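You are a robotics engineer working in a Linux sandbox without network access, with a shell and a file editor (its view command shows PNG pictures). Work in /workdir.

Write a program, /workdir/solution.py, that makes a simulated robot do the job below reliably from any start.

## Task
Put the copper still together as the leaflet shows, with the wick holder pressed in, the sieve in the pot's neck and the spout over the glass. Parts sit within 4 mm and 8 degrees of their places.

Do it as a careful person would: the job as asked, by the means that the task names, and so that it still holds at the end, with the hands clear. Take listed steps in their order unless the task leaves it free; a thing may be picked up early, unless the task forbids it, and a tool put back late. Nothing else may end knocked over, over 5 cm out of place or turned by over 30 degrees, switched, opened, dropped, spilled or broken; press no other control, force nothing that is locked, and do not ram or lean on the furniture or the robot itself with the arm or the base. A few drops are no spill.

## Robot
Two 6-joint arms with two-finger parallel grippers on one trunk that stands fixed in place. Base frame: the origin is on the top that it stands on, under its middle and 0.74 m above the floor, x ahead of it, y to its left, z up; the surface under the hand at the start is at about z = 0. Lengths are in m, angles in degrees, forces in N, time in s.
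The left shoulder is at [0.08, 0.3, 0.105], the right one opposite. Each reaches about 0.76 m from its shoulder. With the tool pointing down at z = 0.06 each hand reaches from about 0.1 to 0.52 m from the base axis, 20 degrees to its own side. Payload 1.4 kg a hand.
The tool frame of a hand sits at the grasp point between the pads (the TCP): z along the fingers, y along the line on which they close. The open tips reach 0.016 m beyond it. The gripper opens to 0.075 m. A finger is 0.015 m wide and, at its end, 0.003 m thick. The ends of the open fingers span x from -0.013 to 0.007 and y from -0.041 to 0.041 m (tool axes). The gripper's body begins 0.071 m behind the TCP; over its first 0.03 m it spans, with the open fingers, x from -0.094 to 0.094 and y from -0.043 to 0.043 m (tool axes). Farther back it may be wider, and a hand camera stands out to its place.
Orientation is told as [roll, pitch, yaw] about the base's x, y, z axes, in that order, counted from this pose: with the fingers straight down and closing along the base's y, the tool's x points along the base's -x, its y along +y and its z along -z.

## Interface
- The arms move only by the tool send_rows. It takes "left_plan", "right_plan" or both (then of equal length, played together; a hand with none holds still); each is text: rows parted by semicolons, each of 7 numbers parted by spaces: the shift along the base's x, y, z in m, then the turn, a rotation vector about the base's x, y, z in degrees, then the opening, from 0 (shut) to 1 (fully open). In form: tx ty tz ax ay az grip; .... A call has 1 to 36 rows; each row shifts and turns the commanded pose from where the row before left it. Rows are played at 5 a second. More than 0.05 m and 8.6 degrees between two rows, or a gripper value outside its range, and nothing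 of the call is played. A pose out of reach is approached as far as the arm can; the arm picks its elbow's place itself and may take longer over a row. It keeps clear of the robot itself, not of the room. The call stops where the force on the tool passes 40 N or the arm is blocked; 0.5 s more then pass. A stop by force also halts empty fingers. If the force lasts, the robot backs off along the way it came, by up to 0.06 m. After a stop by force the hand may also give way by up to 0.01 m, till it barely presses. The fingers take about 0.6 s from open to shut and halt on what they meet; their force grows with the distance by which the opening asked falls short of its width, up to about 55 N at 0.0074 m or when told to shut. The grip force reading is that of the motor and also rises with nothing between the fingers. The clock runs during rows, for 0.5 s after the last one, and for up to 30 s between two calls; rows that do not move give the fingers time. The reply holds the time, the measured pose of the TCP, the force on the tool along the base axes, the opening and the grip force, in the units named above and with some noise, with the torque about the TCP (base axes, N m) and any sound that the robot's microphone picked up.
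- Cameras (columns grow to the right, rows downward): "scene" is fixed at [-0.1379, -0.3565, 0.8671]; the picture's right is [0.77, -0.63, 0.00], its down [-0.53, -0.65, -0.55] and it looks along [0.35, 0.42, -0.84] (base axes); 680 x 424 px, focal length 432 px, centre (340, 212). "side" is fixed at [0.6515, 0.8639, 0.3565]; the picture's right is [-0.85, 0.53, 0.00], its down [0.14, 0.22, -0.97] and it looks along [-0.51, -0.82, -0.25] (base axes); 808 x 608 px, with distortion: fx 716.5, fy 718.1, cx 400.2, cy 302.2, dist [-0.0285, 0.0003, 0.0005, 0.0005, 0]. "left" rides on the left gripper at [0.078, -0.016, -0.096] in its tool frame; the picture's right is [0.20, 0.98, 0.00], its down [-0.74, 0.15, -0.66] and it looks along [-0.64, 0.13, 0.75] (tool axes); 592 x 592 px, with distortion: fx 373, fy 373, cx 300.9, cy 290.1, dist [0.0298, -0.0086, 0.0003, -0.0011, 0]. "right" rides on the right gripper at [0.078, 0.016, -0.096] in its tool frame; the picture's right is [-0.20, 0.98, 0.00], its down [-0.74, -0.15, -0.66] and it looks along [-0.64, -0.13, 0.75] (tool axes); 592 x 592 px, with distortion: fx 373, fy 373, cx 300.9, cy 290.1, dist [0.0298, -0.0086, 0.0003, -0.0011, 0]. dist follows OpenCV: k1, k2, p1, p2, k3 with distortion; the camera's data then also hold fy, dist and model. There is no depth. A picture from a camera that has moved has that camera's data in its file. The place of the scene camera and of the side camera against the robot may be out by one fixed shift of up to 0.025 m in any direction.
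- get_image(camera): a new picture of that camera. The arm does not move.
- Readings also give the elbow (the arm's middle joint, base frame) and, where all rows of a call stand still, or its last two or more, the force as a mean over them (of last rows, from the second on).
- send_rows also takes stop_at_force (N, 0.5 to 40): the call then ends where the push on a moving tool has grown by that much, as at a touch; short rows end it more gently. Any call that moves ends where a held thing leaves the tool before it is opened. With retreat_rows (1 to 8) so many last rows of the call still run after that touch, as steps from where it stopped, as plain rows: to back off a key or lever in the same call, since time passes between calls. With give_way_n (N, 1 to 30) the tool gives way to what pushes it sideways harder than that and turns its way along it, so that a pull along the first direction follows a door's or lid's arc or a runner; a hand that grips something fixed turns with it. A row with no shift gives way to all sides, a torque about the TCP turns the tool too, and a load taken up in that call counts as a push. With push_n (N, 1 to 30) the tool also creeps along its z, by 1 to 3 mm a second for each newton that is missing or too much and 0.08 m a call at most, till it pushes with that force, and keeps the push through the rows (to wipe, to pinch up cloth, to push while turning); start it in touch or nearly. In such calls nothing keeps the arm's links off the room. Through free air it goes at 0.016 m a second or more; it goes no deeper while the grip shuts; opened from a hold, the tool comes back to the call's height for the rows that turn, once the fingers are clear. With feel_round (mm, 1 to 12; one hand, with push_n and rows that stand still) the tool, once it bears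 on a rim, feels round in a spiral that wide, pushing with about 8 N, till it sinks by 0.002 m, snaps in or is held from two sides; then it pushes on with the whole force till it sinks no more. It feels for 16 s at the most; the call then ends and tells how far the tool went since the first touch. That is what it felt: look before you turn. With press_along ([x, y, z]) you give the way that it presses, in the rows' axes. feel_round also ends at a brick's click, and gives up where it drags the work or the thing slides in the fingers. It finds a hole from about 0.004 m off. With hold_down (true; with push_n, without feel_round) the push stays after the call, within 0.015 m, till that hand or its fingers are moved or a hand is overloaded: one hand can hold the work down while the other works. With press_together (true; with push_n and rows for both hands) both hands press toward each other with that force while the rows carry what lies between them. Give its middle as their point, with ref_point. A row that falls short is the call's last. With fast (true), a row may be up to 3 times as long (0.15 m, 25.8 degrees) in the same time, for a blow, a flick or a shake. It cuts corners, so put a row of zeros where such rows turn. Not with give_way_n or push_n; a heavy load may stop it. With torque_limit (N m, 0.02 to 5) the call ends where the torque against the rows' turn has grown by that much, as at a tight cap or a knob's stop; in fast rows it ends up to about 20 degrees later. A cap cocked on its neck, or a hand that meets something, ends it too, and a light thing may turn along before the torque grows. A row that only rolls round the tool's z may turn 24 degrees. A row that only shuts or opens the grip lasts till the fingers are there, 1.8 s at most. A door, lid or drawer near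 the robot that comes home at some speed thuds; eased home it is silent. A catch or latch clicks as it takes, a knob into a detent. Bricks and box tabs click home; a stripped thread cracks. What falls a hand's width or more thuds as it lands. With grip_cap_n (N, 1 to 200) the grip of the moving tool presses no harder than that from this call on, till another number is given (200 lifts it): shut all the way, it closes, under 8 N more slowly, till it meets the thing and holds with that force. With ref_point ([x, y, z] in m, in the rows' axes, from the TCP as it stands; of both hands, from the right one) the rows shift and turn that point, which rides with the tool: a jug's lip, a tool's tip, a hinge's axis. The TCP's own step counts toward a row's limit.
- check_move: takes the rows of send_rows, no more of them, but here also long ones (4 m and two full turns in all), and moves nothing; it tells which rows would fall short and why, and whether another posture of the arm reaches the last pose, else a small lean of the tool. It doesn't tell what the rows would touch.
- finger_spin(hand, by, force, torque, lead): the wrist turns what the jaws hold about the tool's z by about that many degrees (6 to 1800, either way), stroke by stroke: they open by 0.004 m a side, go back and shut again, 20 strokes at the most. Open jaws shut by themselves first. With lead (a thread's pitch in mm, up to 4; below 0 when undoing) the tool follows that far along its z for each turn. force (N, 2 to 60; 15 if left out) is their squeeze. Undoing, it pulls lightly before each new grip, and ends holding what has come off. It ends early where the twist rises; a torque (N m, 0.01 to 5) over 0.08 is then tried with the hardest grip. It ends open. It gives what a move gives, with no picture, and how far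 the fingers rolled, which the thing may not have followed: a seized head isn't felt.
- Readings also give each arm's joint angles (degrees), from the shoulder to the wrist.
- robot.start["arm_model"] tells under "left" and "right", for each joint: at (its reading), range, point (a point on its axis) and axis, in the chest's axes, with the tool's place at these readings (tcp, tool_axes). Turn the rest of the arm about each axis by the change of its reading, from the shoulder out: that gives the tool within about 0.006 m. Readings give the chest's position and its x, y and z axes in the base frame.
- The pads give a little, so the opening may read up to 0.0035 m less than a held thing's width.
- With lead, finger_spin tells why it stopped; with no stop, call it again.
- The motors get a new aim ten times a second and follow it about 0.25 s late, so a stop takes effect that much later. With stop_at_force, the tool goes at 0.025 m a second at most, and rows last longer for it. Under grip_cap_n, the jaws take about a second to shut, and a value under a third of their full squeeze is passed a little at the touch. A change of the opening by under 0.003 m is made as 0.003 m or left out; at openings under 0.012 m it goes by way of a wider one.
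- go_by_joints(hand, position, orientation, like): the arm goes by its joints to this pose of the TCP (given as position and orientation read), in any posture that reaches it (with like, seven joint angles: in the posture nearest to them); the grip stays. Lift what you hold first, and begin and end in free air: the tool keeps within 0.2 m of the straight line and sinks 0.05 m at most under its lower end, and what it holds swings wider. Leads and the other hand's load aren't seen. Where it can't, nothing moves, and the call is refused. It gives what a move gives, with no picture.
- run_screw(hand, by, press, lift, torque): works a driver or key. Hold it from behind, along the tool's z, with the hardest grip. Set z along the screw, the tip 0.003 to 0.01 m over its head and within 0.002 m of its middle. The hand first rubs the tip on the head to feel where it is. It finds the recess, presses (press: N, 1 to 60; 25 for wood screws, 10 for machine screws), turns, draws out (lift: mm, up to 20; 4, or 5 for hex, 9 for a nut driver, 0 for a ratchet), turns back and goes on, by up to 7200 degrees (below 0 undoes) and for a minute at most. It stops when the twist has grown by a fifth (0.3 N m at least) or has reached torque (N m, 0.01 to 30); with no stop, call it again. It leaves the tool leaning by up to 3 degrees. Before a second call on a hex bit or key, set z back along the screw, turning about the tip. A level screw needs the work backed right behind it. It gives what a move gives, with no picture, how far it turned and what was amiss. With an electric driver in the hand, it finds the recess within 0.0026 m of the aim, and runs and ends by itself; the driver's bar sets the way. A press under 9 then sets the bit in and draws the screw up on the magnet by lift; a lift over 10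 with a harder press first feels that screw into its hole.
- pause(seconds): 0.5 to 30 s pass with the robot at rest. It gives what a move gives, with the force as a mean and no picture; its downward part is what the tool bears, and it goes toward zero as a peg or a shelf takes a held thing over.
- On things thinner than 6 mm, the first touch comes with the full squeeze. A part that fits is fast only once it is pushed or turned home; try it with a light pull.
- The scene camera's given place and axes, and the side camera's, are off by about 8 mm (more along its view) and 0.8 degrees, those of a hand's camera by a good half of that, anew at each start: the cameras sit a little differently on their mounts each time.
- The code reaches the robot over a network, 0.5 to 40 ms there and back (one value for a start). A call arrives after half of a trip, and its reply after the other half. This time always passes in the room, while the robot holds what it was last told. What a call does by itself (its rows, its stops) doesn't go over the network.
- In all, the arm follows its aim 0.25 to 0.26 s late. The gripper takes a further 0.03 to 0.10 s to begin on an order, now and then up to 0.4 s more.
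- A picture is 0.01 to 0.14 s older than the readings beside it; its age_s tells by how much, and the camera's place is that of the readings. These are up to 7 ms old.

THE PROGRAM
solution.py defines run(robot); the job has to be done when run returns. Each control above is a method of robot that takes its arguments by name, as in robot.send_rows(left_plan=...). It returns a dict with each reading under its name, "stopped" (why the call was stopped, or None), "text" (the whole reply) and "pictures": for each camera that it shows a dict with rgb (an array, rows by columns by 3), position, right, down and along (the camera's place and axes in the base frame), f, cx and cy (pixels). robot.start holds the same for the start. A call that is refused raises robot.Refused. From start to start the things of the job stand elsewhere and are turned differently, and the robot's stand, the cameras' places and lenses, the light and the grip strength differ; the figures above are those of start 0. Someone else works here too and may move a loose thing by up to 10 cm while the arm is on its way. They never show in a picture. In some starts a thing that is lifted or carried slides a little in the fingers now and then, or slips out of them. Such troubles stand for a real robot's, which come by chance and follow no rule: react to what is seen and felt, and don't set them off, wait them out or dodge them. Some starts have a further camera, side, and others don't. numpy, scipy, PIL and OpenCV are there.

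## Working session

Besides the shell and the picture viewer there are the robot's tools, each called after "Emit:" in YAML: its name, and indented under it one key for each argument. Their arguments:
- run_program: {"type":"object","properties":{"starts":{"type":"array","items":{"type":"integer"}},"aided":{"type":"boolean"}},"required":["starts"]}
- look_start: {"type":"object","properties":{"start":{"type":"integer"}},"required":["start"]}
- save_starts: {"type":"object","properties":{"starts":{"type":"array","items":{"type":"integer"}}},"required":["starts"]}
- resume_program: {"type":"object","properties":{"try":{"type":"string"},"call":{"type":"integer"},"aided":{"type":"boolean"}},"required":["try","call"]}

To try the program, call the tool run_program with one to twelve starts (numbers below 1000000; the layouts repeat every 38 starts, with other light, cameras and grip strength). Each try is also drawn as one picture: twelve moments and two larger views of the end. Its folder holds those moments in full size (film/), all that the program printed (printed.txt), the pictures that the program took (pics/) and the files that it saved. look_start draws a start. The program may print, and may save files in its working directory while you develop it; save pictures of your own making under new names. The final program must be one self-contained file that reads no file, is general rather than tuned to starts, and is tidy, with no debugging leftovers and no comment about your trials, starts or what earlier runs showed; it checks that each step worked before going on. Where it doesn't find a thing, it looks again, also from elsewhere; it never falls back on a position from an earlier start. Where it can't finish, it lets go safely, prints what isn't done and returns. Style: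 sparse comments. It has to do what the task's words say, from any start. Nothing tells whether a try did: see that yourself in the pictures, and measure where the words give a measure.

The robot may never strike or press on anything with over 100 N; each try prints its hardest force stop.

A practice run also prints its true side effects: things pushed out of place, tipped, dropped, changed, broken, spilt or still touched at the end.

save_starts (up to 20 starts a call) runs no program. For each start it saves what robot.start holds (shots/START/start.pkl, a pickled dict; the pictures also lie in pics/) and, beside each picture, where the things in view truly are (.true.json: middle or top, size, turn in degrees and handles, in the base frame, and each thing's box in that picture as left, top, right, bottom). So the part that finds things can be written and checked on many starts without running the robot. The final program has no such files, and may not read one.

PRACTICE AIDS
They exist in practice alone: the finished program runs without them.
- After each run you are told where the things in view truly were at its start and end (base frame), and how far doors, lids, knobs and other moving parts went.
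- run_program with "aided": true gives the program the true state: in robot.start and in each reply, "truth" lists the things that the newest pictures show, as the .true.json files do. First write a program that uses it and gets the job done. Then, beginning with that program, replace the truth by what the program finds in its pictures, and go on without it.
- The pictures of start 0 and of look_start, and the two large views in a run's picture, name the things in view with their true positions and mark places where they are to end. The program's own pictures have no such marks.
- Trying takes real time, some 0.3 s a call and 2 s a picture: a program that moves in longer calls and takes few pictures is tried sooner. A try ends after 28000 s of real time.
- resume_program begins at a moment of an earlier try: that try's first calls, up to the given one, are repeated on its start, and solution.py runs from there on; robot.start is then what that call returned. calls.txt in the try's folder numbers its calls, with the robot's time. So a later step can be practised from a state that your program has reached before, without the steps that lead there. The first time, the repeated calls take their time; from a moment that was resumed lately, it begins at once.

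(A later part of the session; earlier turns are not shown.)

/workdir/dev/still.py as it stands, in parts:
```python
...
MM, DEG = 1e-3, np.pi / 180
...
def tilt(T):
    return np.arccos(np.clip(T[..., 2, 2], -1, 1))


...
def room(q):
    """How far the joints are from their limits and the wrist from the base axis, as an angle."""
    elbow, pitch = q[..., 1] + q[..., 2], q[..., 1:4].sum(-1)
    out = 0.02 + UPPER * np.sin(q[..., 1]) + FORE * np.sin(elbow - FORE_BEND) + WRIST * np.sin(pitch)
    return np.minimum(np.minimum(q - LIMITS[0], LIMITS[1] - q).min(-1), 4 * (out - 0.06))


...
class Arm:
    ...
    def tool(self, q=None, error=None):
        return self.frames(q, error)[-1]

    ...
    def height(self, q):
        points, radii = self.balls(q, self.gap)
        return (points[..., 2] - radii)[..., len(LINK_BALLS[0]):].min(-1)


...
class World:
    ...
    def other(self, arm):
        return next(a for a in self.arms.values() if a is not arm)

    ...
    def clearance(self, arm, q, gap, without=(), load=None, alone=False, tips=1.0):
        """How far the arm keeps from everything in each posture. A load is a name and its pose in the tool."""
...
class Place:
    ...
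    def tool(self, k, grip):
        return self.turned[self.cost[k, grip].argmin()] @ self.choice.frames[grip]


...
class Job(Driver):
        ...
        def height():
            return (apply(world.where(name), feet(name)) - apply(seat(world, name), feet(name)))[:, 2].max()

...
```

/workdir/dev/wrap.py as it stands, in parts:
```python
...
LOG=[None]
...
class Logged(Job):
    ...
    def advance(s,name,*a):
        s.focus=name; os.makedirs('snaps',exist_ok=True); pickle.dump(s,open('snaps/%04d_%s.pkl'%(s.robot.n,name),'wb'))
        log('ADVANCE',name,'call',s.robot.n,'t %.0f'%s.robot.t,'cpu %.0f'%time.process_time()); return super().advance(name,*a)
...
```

```bash
cd /workdir; grep -c "no free way" runs/023*/log.txt; grep -n "DROPPED" runs/023*/log.txt; ls runs/023_start114; cat runs/023_start121/log.txt | grep -n "thermometer call" | head -3; awk '/ADVANCE thermometer/{f=1} f' runs/023_start121/log.txt | head -70 | cut -c1-220
```

```text
runs/023_start114/log.txt:14
runs/023_start116/log.txt:13
runs/023_start121/log.txt:0
runs/023_start124/log.txt:0
runs/023_start126/log.txt:0
runs/023_start131/log.txt:8
runs/023_start134/log.txt:13
runs/023_start142/log.txt:0
runs/023_start148/log.txt:12
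runs/023_start149/log.txt:6
runs/023_start121/log.txt:264:   DROPPED thermometer ther[-47.2  -0.8  23. ]/0.1(22.0)
runs/023_start131/log.txt:36:   DROPPED pipe pipe[-3.2 55.1 23.9]/90.7(94.0)
runs/023_start142/log.txt:132:   DROPPED column colu[  62.1 -372.5  184.2]/0.2(0.0)
runs/023_start148/log.txt:96:   DROPPED pot pot[ -83.  -355.3  112.1]/2.2(0.0)
runs/023_start149/log.txt:249:   DROPPED thermometer ther[192.2 115.  327.2]/0.7(180.0)
calls.txt
end.pkl
film
film.png
log.txt
looks
pics
printed.txt
snaps
solution.py
219:ADVANCE thermometer call 431 t 570 cpu 63
226:ADVANCE thermometer call 443 t 594 cpu 74
233:ADVANCE thermometer call 451 t 621 cpu 82
ADVANCE thermometer call 431 t 570 cpu 63
  plan thermometer right w 30 gap 44 d 12 lay lean 45 36 9.1s
  pick thermometer 
  pic 117 c433 r 0.3s pipe:0.00/0 ther:0.22/1551 | pipe[ 0.6 -0.2 -0.3]/0.2(0.0) ther[-0. -0. -0.]/180.0(180.0)
  pic 118 c435 r 0.3s pipe:0.00/0 ther:0.34/2266 | pipe[ 0.5 -0.1 -0.3]/0.2(0.0) ther[-0. -0. -0.]/180.0(180.0)
  pic 119 c438 r 0.3s pipe:0.00/0 ther:0.34/3482 | pipe[ 0.5 -0.1 -0.3]/0.2(0.0) ther[-0. -0. -0.]/180.0(180.0)
  pic 120 c443 r 0.3s pipe:0.00/0 ther:0.49/3881 | pipe[ 0.4 -0.1 -0.2]/0.2(0.0) ther[ 0.3 -0.6  0. ]/179.3(179.0)
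ADVANCE thermometer call 443 t 594 cpu 74
  plan thermometer right w 29 gap 43 d 0 lay lean None 35 7.3s
  lay thermometer 
  pic 121 c446 r 0.2s ther:0.22/3853 | pipe[ 0.4 -0.1 -0.2]/0.2(0.0) ther[-0.1 -0.   0.1]/101.9(102.0)
  release right 
   TRUTH thermometer ther[14.8 -1.3  6.8]/100.2(57.0)
  pic 122 c451 r 0.2s ther:0.12/2641 | pipe[ 0.4 -0.1 -0.2]/0.2(0.0) ther[ 0.  -0.1 -0.1]/57.0(57.0)
ADVANCE thermometer call 451 t 621 cpu 82
  plan thermometer right w 30 gap 44 d 12 seat lean 26 82 0.2s
  pick thermometer 
  pic 123 c453 r 0.3s pipe:0.00/0 ther:0.12/1726 | pipe[ 0.3 -0.1 -0.2]/0.2(0.0) ther[ 0.  -0.  -0.1]/57.0(57.0)
  pic 124 c455 r 0.3s burn:0.00/331 pail:0.28/2383 pipe:0.00/0 ther:0.08/3031 | pipe[ 0.3 -0.1 -0.2]/0.2(0.0) ther[ 0. -0. -0.]/57.0(57.0)
  pic 125 c458 r 0.2s burn:0.02/394 pipe:0.00/0 ther:0.07/4106 | pipe[ 0.3 -0.1 -0.2]/0.2(0.0) ther[ 0. -0. -0.]/57.0(57.0)
!! the fingers missed the thermometer
ADVANCE thermometer call 462 t 638 cpu 84
  plan thermometer right w 30 gap 44 d 12 seat lean 49 105 0.2s
  pick thermometer 
   TRUTH thermometer ther[ 4.  9. -5.]/57.0(90.0)
  pic 126 c464 r 0.4s burn:0.01/152 triv:0.30/228 pail:0.19/2364 pipe:0.00/0 ther:0.09/2472 leaf:0.00/226 | pipe[ 0.3 -0.1 -0.2]/0.2(0.0) ther[ 0.  -0.1 -0. ]/90.0(90.0)
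!! the thermometer lies elsewhere
ADVANCE thermometer call 464 t 640 cpu 85
  plan thermometer right w 30 gap 44 d 12 seat lean 15 105 0.4s
  pick thermometer 
  pic 127 c466 r 0.3s glas:0.49/2868 pipe:0.00/0 ther:0.08/2027 leaf:0.43/195 | pipe[ 0.3 -0.1 -0.2]/0.2(0.0) ther[ 0.  -0.1 -0. ]/90.0(90.0)
  pic 128 c468 r 0.3s burn:0.00/279 triv:0.20/189 pail:0.06/403 pipe:0.00/0 ther:0.13/3593 | pipe[ 0.2 -0.1 -0.2]/0.2(0.0) ther[ 0. -0. -0.]/90.0(90.0)
  pic 129 c471 r 0.2s glas:0.04/404 pipe:0.00/0 ther:0.20/4774 | pipe[ 0.2 -0.1 -0.1]/0.2(0.0) ther[ 0. -0. -0.]/90.0(90.0)
  pic 130 c475 r 0.2s burn:0.02/533 glas:0.39/1341 pipe:0.00/0 ther:0.02/4969 | pipe[ 0.2 -0.1 -0.1]/0.2(0.0) ther[-0.  -0.1  0. ]/90.0(90.0)
ADVANCE thermometer call 475 t 653 cpu 87
  plan thermometer right w 31 gap 45 d 0 seat lean None 105 0.1s
  insert thermometer 
  pic 131 c478 r 0.2s dome:0.02/1762 pipe:0.25/20750 ther:0.09/3723 | pipe[ 0.2 -0.1 -0.2]/0.1(0.0) ther[  1.8  -5.1 -13. ]/83.1(89.0)
  pic 132 c482 r 0.3s dome:0.17/13173 pail:0.16/1522 pipe:0.28/9514 ther:0.03/1696 boar:0.25/2392 coil:0.42/2778 | pipe[-0.7 -0.1 -0.2]/0.1(0.0) ther[-23.  -34.4 -29.2]/168.4(169.0)
   SOUND ['heard: thud, thud, thud']
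   TRUTH pot pot[-184.   41.   68.]/0.0(49.0)
   TRUTH sieve siev[-201.  232.  151.]/0.0(96.0)
   TRUTH column colu[-198.   250.1  163. ]/0.0(90.0)
   TRUTH dome dome[-135.1  247.7  214.1]/0.0(108.0)
   TRUTH pipe pipe[-20.7  64.9   3.8]/0.1(15.0)
   DROPPED thermometer ther[-47.2  -0.8  23. ]/0.1(22.0)
   TRUTH thermometer 
  pic 133 c497 r 0.2s pipe:0.00/0 ther:0.00/0 | pipe[-0. -0. -0.]/15.0(15.0) ther[ 0.  -0.  -0.1]/22.0(22.0)
!! the thermometer is not in the hand
ADVANCE thermometer call 497 t 737 cpu 88
  plan thermometer left w 30 gap 44 d 3 seat lean 74 52 0.4s
  pick thermometer 
   TRUTH pipe pipe[213. 259. -60.]/15.0(87.0)
   TRUTH thermometer ther[210.  259.  -53.1]/22.0(83.0)
  pic 134 c500 l 0.2s  | pipe[-0. -0.  0.]/87.0(87.0) ther[ 0.  -0.1 -0. ]/83.0(83.0)
!! the thermometer lies elsewhere
ADVANCE thermometer call 500 t 747 cpu 89
  plan thermometer left w 30 gap 44 d 8 lay lean 106 20 5.4s
  pick thermometer 
   TRUTH pipe pipe[-63.  61.  -1.]/87.0(81.0)
   TRUTH thermometer ther[-136.   100.9   -2. ]/83.0(84.0)
  pic 135 c503 l 0.2s pipe:0.00/0 ther:0.00/0 | pipe[-0.  0.  0.]/81.0(81.0) ther[-0.   0.  -0.1]/83.9(84.0)
!! the thermometer lies elsewhere
ADVANCE thermometer call 503 t 760 cpu 95
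  plan thermometer left w 30 gap 44 d 12 lay lean 106 3 9.3s
  pick thermometer 
   TRUTH pipe pipe[-10.  88.   0.]/81.0(84.0)
   TRUTH thermometer ther[-41.  164.   -2.1]/83.9(85.0)
  pic 136 c506 l 0.3s pot:0.06/669 pail:0.05/520 pipe:0.00/0 coil:0.29/359 ther:0.00/0 | pipe[-0.  0.  0.]/84.0(84.0) ther[-0.   0.  -0.1]/84.9(85.0)
!! the thermometer lies elsewhere
```

```bash
cd /workdir; sed -n 122,140p runs/023_start142/log.txt | cut -c1-200; echo; sed -n 86,104p runs/023_start148/log.txt | cut -c1-200; echo; sed -n 222,256p runs/023_start149/log.txt | cut -c1-200; echo; sed -n 24,42p runs/023_start131/log.txt | cut -c1-200; head -3 runs/023_start142/calls.txt | cut -c1-300; cat runs/023_start142/printed.txt
```

```text
  pic 62 c230 l 0.3s burn:0.01/380 triv:0.09/517 pot:0.00/9 colu:0.86/25576 dome:0.43/701 | pot[-0.1  0.   0. ]/0.1(0.0) colu[ 0.1  0.  -0. ]/0.0(0.0)
  pic 63 c236 l 0.3s burn:0.03/757 triv:0.37/1536 pot:0.58/3314 colu:0.78/27509 wick:0.11/228 | pot[-0.1  0.   0. ]/0.1(0.0) colu[ 0.  -0.2  0.1]/0.1(0.0)
ADVANCE column call 236 t 331 cpu 45
  plan column left w 47 gap 61 d 0 seat lean None 30 0.1s
  insert column 
   STOP stopped in row 5 (left hand): the held thing left the tool; the commanded pose is now the measured one
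!! the left arm was stopped: stopped in row 5 (left hand): the held thing left the tool; the commanded pose is now the measured one
ADVANCE column call 237 t 333 cpu 45
  plan column left w 1 gap 24 d 0 seat lean None 30 0.1s
  insert column 
   DROPPED column colu[  62.1 -372.5  184.2]/0.2(0.0)
   TRUTH column 
  pic 64 c239 l 0.3s pot:0.64/25940 | pot[-0.2 -0.1  0. ]/0.1(0.0) colu[-0.   0.  -0.1]/0.0(0.0)
!! the column is not in the hand
ADVANCE column call 239 t 340 cpu 46
  plan column left w 48 gap 62 d 0 seat lean 30 30 0.1s
  pick column 
  pic 65 c241 l 0.3s burn:0.02/613 triv:0.25/679 pot:0.14/917 colu:0.94/12043 | pot[-0.1 -0.1  0. ]/0.1(0.0) colu[-0.2  0.1 -0.2]/0.1(0.0)
  pic 66 c243 l 0.3s burn:0.03/841 triv:0.39/1283 pot:0.36/1052 dome:0.12/165 wick:0.16/212 colu:0.89/18241 | pot[-0.1 -0.1  0. ]/0.1(0.0) colu[ 0.   0.1 -0.1]/0.1(0.0)

  pic 49 c171 l 0.2s pot:0.61/61070 | triv[-0.  -0.3  0.1]/0.0(0.0) pot[0.5 0.2 0.4]/2.4(2.0)
ADVANCE pot call 171 t 237 cpu 29
  plan pot left w 49 gap 63 d 0 seat lean None 30 0.0s
  insert pot 
   STOP stopped in row 9 (left hand): the held thing left the tool; the commanded pose is now the measured one
   SOUND ['heard: thud']
!! the left arm was stopped: stopped in row 9 (left hand): the held thing left the tool; the commanded pose is now the measured one
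ADVANCE pot call 172 t 240 cpu 29
  plan pot left w 1 gap 24 d 0 seat lean None 30 0.0s
  insert pot 
   DROPPED pot pot[ -83.  -355.3  112.1]/2.2(0.0)
   TRUTH pot 
  pic 50 c174 l 0.4s triv:0.79/10130 pipe:0.47/1234 wick:0.48/672 | triv[-0.1 -0.4  0.1]/0.0(0.0) pot[-0.  0. -0.]/0.0(0.0)
!! the pot is not in the hand
ADVANCE pot call 174 t 243 cpu 30
  plan pot left w 48 gap 62 d 6 seat lean 30 30 0.1s
  pick pot 
  pic 51 c176 l 0.2s pot:0.86/22920 | triv[-0.1 -0.4  0.1]/0.0(0.0) pot[ 0.1  0.5 -0. ]/0.1(0.0)
  pic 52 c178 l 0.2s pot:0.70/41252 | triv[-0.1 -0.4  0.1]/0.0(0.0) pot[ 0.1  0.5 -0.1]/0.1(0.0)

ADVANCE thermometer call 372 t 545 cpu 75
  plan thermometer right w 30 gap 44 d 12 seat lean 26 82 0.2s
  pick thermometer 
   TRUTH thermometer ther[12. 12. -0.]/57.0(57.0)
  pic 112 c374 r 0.2s ther:0.19/1780 | pipe[ 0.1  0.  -0.2]/0.2(0.0) ther[-0.  0. -0.]/57.0(57.0)
!! the thermometer lies elsewhere
ADVANCE thermometer call 374 t 548 cpu 76
  plan thermometer right w 30 gap 44 d 12 seat lean 26 82 0.2s
  pick thermometer 
  pic 113 c376 r 0.2s ther:0.19/1509 | pipe[ 0.1  0.  -0.2]/0.2(0.0) ther[-0.  0. -0.]/57.0(57.0)
  pic 114 c378 r 0.1s ther:0.21/3003 | pipe[ 0.1  0.  -0.2]/0.2(0.0) ther[-0.  0. -0.]/57.0(57.0)
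  pic 115 c383 r 0.1s ther:0.27/4188 | pipe[ 0.1  0.  -0.2]/0.2(0.0) ther[-0.  0. -0.]/57.0(57.0)
  pic 116 c390 r 0.1s ther:0.25/3971 | pipe[ 0.1  0.  -0.2]/0.2(0.0) ther[0.1 0.1 0.1]/57.1(57.0)
ADVANCE thermometer call 390 t 565 cpu 77
  plan thermometer right w 27 gap 41 d 0 seat lean None 82 0.1s
  insert thermometer 
  pic 117 c392 r 0.2s pipe:0.62/16623 ther:0.00/6276 | pipe[ 0.1  0.  -0.2]/0.1(0.0) ther[  8.4  20.7 -25. ]/131.1(113.0)
!! the place is out of the right arm's reach
ADVANCE thermometer call 392 t 572 cpu 77
  plan thermometer right w 27 gap 41 d 0 seat lean None 84 0.1s
  insert thermometer 
   STOP stopped in row 10 (right hand): the held thing left the tool; the commanded pose is now the measured one
   SOUND ['heard: thud, thud, thud']
!! the right arm was stopped: stopped in row 10 (right hand): the held thing left the tool; the commanded pose is now the measured one
ADVANCE thermometer call 393 t 575 cpu 77
  plan thermometer right w 1 gap 24 d 0 seat lean None 84 0.1s
  insert thermometer 
   DROPPED thermometer ther[192.2 115.  327.2]/0.7(180.0)
   TRUTH thermometer 
  pic 118 c395 r 0.2s pot:0.04/377 colu:0.01/221 pipe:0.46/9657 | pipe[ 0.1  0.1 -0.2]/0.0(0.0) ther[ 0.  -0.   0.2]/180.0(180.0)
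!! the thermometer is not in the hand
ADVANCE thermometer call 395 t 581 cpu 78
  plan thermometer right w 30 gap 38 d 12 lay lean 30 50 5.1s
  pick thermometer 
!! no free way for the right arm

  pic 13 c41 r 0.4s wick:0.43/841 | burn[-0.3 -0.2 -0.1]/0.0(0.0) wick[ 0. -0. -0.]/90.0(90.0)
  pic 14 c43 r 0.4s coil:0.16/5493 wick:0.51/1390 | burn[-0.3 -0.1 -0.1]/0.0(0.0) wick[ 0. -0.  0.]/90.0(90.0)
  pic 15 c47 r 0.3s pipe:0.45/13949 wick:0.52/1766 | burn[-0.2 -0.1 -0.1]/0.0(0.0) wick[ 0.1 -0.1  0.1]/90.0(90.0)
  pic 16 c52 r 0.2s pipe:0.48/14214 wick:0.53/1811 | burn[-0.2 -0.1 -0.1]/0.0(0.0) wick[ 0.1 -0.1  0.1]/90.0(90.0)
ADVANCE wick call 52 t 81 cpu 13
  plan pipe right w 10 gap 24 d 0 lay lean None 15 0.3s
  lay pipe 
   STOP stopped in row 19 (right hand): the held thing left the tool; the commanded pose is now the measured one
!! the right arm was stopped: stopped in row 19 (right hand): the held thing left the tool; the commanded pose is now the measured one
ADVANCE wick call 54 t 94 cpu 13
  plan pipe right w 1 gap 24 d 0 lay lean None 15 0.3s
  lay pipe 
   DROPPED pipe pipe[-3.2 55.1 23.9]/90.7(94.0)
   TRUTH pipe 
  pic 17 c56 r 0.2s boar:0.27/1191 wick:0.00/0 pipe:0.00/5264 | burn[-0.2 -0.1 -0.1]/0.0(0.0) wick[ 0.1 -0.1  0.1]/90.0(90.0)
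!! the pipe is not in the hand
ADVANCE wick call 56 t 95 cpu 14
  plan wick right w 22 gap 36 d 11 lay lean 8 0 3.8s
  pick wick 
1 2.4 s send_rows
2 4.7 s send_rows
3 7.9 s send_rows
t 635 calls 457 pics 124 cpu 73 MB 170 todo []
```

```bash
cd /workdir/dev; cat rv.py truth.py; python3 rv.py 023_start149 110,111,113,114,115,116,117 fit thermometer
```

```text
"""rv.py RUN pic,pic,... [net|fit|both|redo]: overlays for the pictures of a run"""
import os,sys; os.environ.setdefault('OPENBLAS_NUM_THREADS','1')
from truth import *
import pickle,glob,mont
COL=np.random.default_rng(1).integers(40,255,(256,3)).astype('u1'); COL[0]=0; COL[1]=(60,60,60); COL[255]=255
def files(d): return [f for f in sorted(glob.glob(d+'/pics/*.png'),key=lambda f:int(f.split('/')[-1].split('_')[0])) if not f.split('/')[-1].startswith('000_')]
def load(d,k,key='after'):
    l=pickle.load(open(d+'/looks/%03d.pkl'%k,'rb')); F=files(d); n=len(glob.glob(d+'/looks/*')); f=F[k-1+max(0,len(F)-n)]
    l['shot']['rgb']=cv2.imread(f)[:,:,::-1].copy(); w=pickle.loads(l[key]); return l,w,Sight(w,w.arms[l['hand']],l['shot'])
def draw(s,scale=1):
    im=cv2.resize(s.rgb[:,:,::-1],None,fx=scale,fy=scale,interpolation=cv2.INTER_CUBIC); w=s.world
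    for o in s.outlines([n for n in w.poses if s.in_view(n)]+[0,1]):
        p=(s.project(apply(s.frame(o.body),o.points))+.5)*scale-.5
        for x,y in np.rint(p).astype(int): im[y:y+1+(scale>2),x:x+1+(scale>2)]=(0,255,0)
    return im
def net(s,scale=1): return cv2.resize(COL[s.labels],None,fx=2*scale,fy=2*scale,interpolation=cv2.INTER_NEAREST)
if __name__=='__main__':
    d=glob.glob('/workdir/runs/*'+sys.argv[1])[-1]; mode=sys.argv[3] if len(sys.argv)>3 else 'fit'; ims=[]; tags=[]; zoom=sys.argv[4] if len(sys.argv)>4 else None
    for k in map(int,sys.argv[2].split(',')):
        l,w,s=load(d,k,'before' if mode=='redo' else 'after'); sc=3 if zoom else 1
        if mode=='redo': print(k,{n:round(m.score,2) for n,m in s.absorb([n for n in SHAPES if n not in l['done']]).items()})
        for im in ([draw(s,sc)] if mode!='net' else [])+([net(s,sc)] if mode in('net','both') else []):
            if zoom:
                c=s.project((w.centre(zoom) if zoom in w.poses else s.tool[:3,3])[None])[0]; h=int(sys.argv[5]) if len(sys.argv)>5 else 74
                im=cv2.getRectSubPix(im,(6*h,int(4.5*h)),tuple(map(float,c*sc)))
            ims.append(im[::-1,::-1].copy()); tags.append(str(k))
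    n=len(ims); mont.mont(ims,2 if n<=4 else 3 if n<=9 and mode!='both' else 4,'/workdir/tmp/a.jpg',(592,448) if n<=4 else (444,336),tags)
"""Development only: a world made from the truth."""
from still import *
NAMES={'spirit burner':'burner','iron trivet':'trivet','copper pot':'pot','herb sieve':'sieve','copper column':'column','copper onion dome':'dome','small glass':'glass','copper cooling pail':'pail','copper coil':'coil','swan neck pipe':'pipe','round thermometer':'thermometer','wick holder':'wick','leaflet':'leaflet'}
def from_truth(t,lie=0,roll=0):
    n=NAMES[t['name']]; R=spin(2,t['yaw']*DEG)
    if t['tilt']>3: R=spin(2,(t['yaw']+lie)*DEG)@spin(1,t['tilt']*DEG)@spin(2,roll*DEG)
    mid=np.array([{'pail':.013,'pipe':.065}.get(n,0),0,t['size'][2]/2])
    return pose(R[:3,:3],np.array(t['centre'])-R[:3,:3]@mid)
def poses_from(truth):
    P={NAMES[t['name']]:from_truth(t) for t in truth if t['name'] in NAMES}
    c=np.array([t for t in truth if 'swan' in t['name']][0]['centre'])*[1,1,0]
    P['board']=shift(c+(-.14,.3606,0))@spin(2,-np.pi/2)
    return P
class Fake:
    """A robot that does exactly what it is told."""
    class Refused(Exception): pass
    def __init__(s):
        s.T={h:pose(DOWN,[.398,.295*SIDE[h],.118]) for h in SIDE}; s.g=dict.fromkeys(SIDE,1.); s.t=0; s.calls=0; s.start=s.reply()
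    def reply(s):
        r={'stopped':None,'text':'','t':s.t}
        for h in SIDE:
            r[h+'_position']=s.T[h][:3,3]; r[h+'_orientation']=Rotation.from_matrix(s.T[h][:3,:3]@DOWN).as_euler('xyz',degrees=True); r[h+'_finger_gap']=s.g[h]*FULL
        return r
    def send_rows(s,**kw):
        s.calls+=1
        for h in SIDE:
            for row in kw.get(h+'_plan','').split(';'):
                if not row: continue
                v=np.array(row.split(),float); assert norm(v[:3])<=.05 and norm(v[3:6])<=8.6,v
                s.T[h]=nudge(s.T[h],v[:6]*[1,1,1,DEG,DEG,DEG]); s.g[h]=v[6]; s.t+=.2
        return s.reply()
```

View /workdir/tmp/a.jpg

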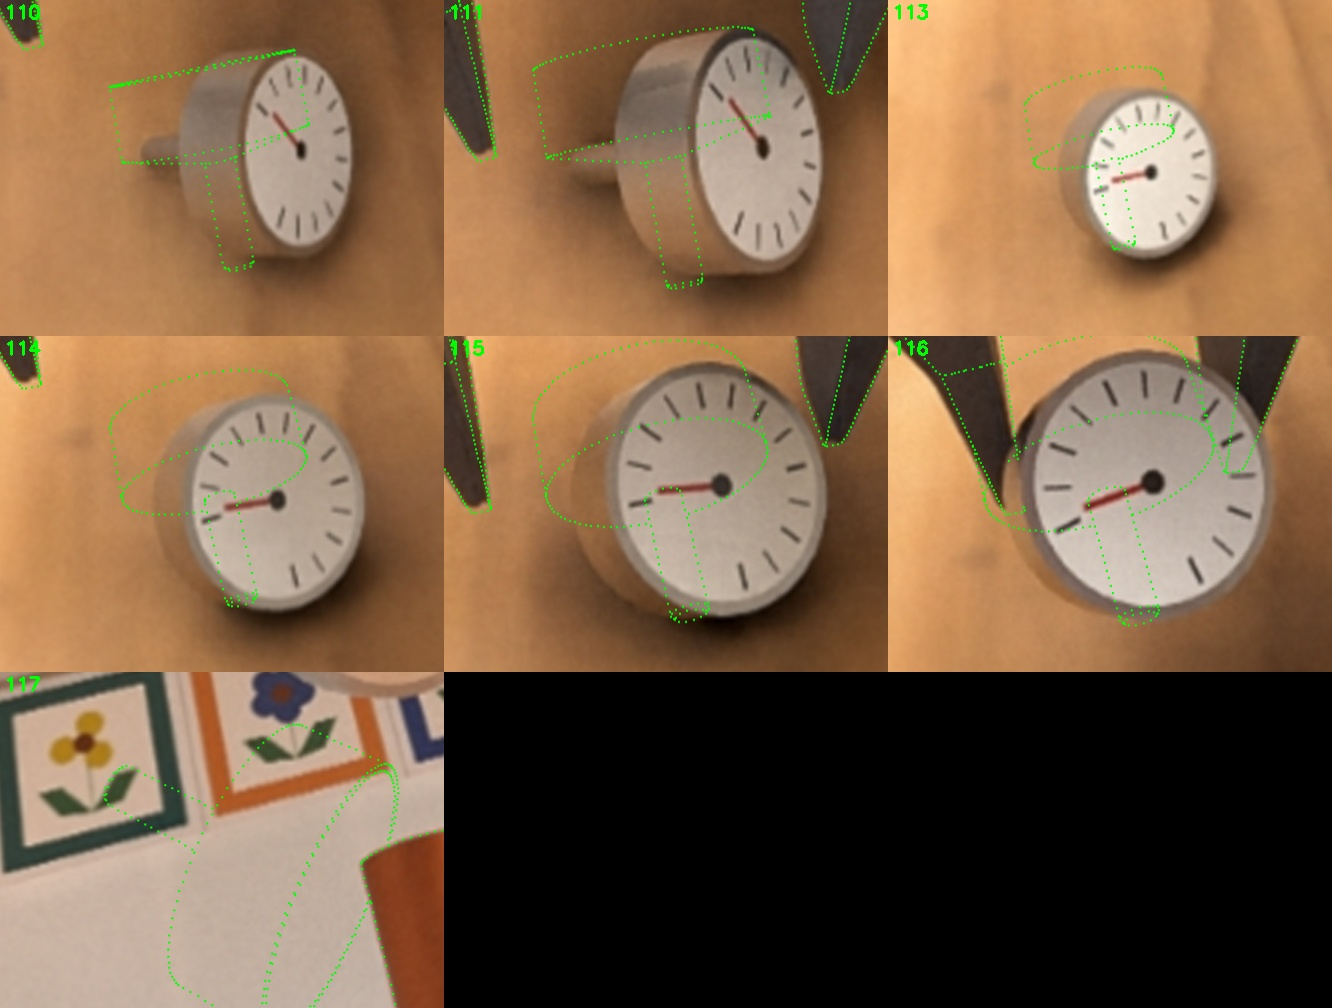

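```bash
cd /workdir/dev; cat > t6.py <<'E'
import sys,pickle,glob,time
from wrap import *
import wrap
def load(run,call):
    f=glob.glob('/workdir/runs/*%s/snaps/%04d_*'%(run,call))[0]; j=pickle.load(open(f,'rb')); return j,f.split('_')[-1][:-4]
class Stop(Exception): pass
def probe(run,call):
    j,name=load(run,call); w=j.world
    class R:
        n=0;t=0
    j.robot=R()
    got=[]
    def go(arm,goal,gap=None):
        got.append((arm,goal,gap))
        raise Stop
    j.go=go; wrap.LOG[0]=sys.stdout
    try: Job.advance(j,name)
    except Stop: pass
    return j,got[0]
if __name__=='__main__':
  for a in sys.argv[1:]:
    run,call=a.split(':'); j,(arm,goal,gap)=probe(run,int(call)); w=j.world
    load_=(arm.load,w.poses[arm.load]) if arm.load else None
    ends=np.array([arm.q,goal]); g=max(arm.gap,gap or 0)
    print(a,arm.hand,arm.load,'q',(ends/DEG).round(),'room',room(ends)/DEG,'clear',w.clearance(arm,ends,g,load=load_)*1e3,'alone',w.clearance(arm,ends,g,load=load_,alone=True)*1e3,'height',arm.height(ends)*1e3,'tcp',arm.tool(ends)[:,:3,3]*1e3,'other',w.other(arm).q/DEG)
    if load_: print(' tilt',tilt(arm.tool(ends)@load_[1])/DEG)
E
for r in 114 116 131 134 148 149; do grep -B4 -m1 "no free way" ../runs/023_start$r/log.txt | grep ADV; done; python3 t6.py 023_start114:302 023_start116:179 023_start131:382 023_start134:307 023_start148:323 023_start148:332 023_start149:408 2>&1 | cut -c1-250
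```

```text
ADVANCE coil call 301 t 417 cpu 50
ADVANCE sieve call 179 t 328 cpu 64
ADVANCE coil call 382 t 546 cpu 60
ADVANCE pail call 306 t 461 cpu 60
ADVANCE pail call 323 t 439 cpu 49
ADVANCE thermometer call 395 t 581 cpu 78
  plan coil left w 20 gap 34 d 0 seat lean None 52 0.2s
  insert coil 
023_start114:302 left coil q [[ -0. -24. 141.  73. -36.  95.]
 [-65.  -9.  99.  69.  49. 115.]] room [14.8  2.7] clear [ 6.5 33.1] alone [ 6.5 33.1] height [ 40.8 245.3] tcp [[180.3 235.6  58. ]
 [320.9  94.1 285.4]] other [  0.  -19.2  74.4  64.8   0.   -0.4]
 tilt [90.  0.]
  plan sieve left w 13 gap 27 d 0 lay lean None 7 0.6s
  lay sieve 
023_start116:179 left sieve q [[  39.   16.  102.   55.    3.   -8.]
 [-131.   -4.  122.   54.    2.   -4.]] room [32.5 14.4] clear [19. 25.] alone [19. 25.] height [34.  39.9] tcp [[307.  503.2  50.7]
 [-89.7 125.1  56.6]] other [ 69.9 -20.   74.6  65.2   0.   -0. ]
 tilt [0.5 0. ]
  plan coil right w 18 gap 32 d 10 seat lean 46 60 0.1s
  pick coil 
023_start131:382 right None q [[  57.  -29.  137.   67.   31.  -96.]
 [  42.  -10.  135.   74.   44. -107.]] room [20.8 11. ] clear [36.7 18.2] alone [36.7 18.2] height [59.  39.9] tcp [[ 106.4 -130.4   77.8]
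 [ 111.3 -137.5   57.1]] other [ -0.2 -18.9  74.   65.5   1.1  -0.5]
  plan pail right w 74 gap 75 d 0 seat lean None 45 0.1s
  insert pail 
023_start134:307 right pail q [[  23.    3.  129.   36.  -43. -106.]
 [  33.   27.   79.   66.   44.   95.]] room [11.7 21.6] clear [15.9 15.4] alone [15.9 15.4] height [ 57.3 138. ] tcp [[ 396.1 -321.4   82.4]
 [ 332.1   42.5  164.3]] other [  0.2 -20.3  75.4  64.5  -0.2  -0.5]
 tilt [1.6 0. ]
  plan pipe right w 10 gap 24 d 0 lay lean None 15 0.7s
  lay pipe 
023_start148:323 right pipe q [[-40.  16. 139. -62.  57.  86.]
 [112. -16. 140.  59. -12. -67.]] room [23.3 24.7] clear [  6.5 -11.8] alone [  6.5 -11.8] height [99.2 27.6] tcp [[ 458.  -419.7  144.9]
 [  73.9 -125.1   44.4]] other [  0.4 -19.7  74.8  64.4  -0.3   0.7]
 tilt [ 0.5 90. ]
  plan pail right w 71 gap 75 d 5 seat lean 45 45 0.0s
  pick pail 
023_start148:332 right None q [[115. -16. 136.  70.  -9. -68.]
 [-35.  57.  45.  74.  46.  98.]] room [18.2  2.6] clear [14.8  6.3] alone [14.8  6.3] height [44.4 70.7] tcp [[  68.6 -145.2   62.6]
 [ 564.  -465.3   97.5]] other [  0.4 -19.5  74.6  64.4  -0.1   0.6]
  plan thermometer right w 29 gap 43 d 0 lay lean None 50 6.0s
  lay thermometer 
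023_start149:408 right thermometer q [[-30.  -3. 140.  70.  13.  17.]
 [ 63. -18. 148.   0.  28.  -9.]] room [18.3 16.5] clear [ 7. 25.] alone [ 7. 25.] height [26.1 31.7] tcp [[ 145.  -292.7   42. ]
 [ 151.     2.7   47.9]] other [ -0.4 -19.9  75.9  64.1   0.4  -0.6]
 tilt [179.8 100. ]
```

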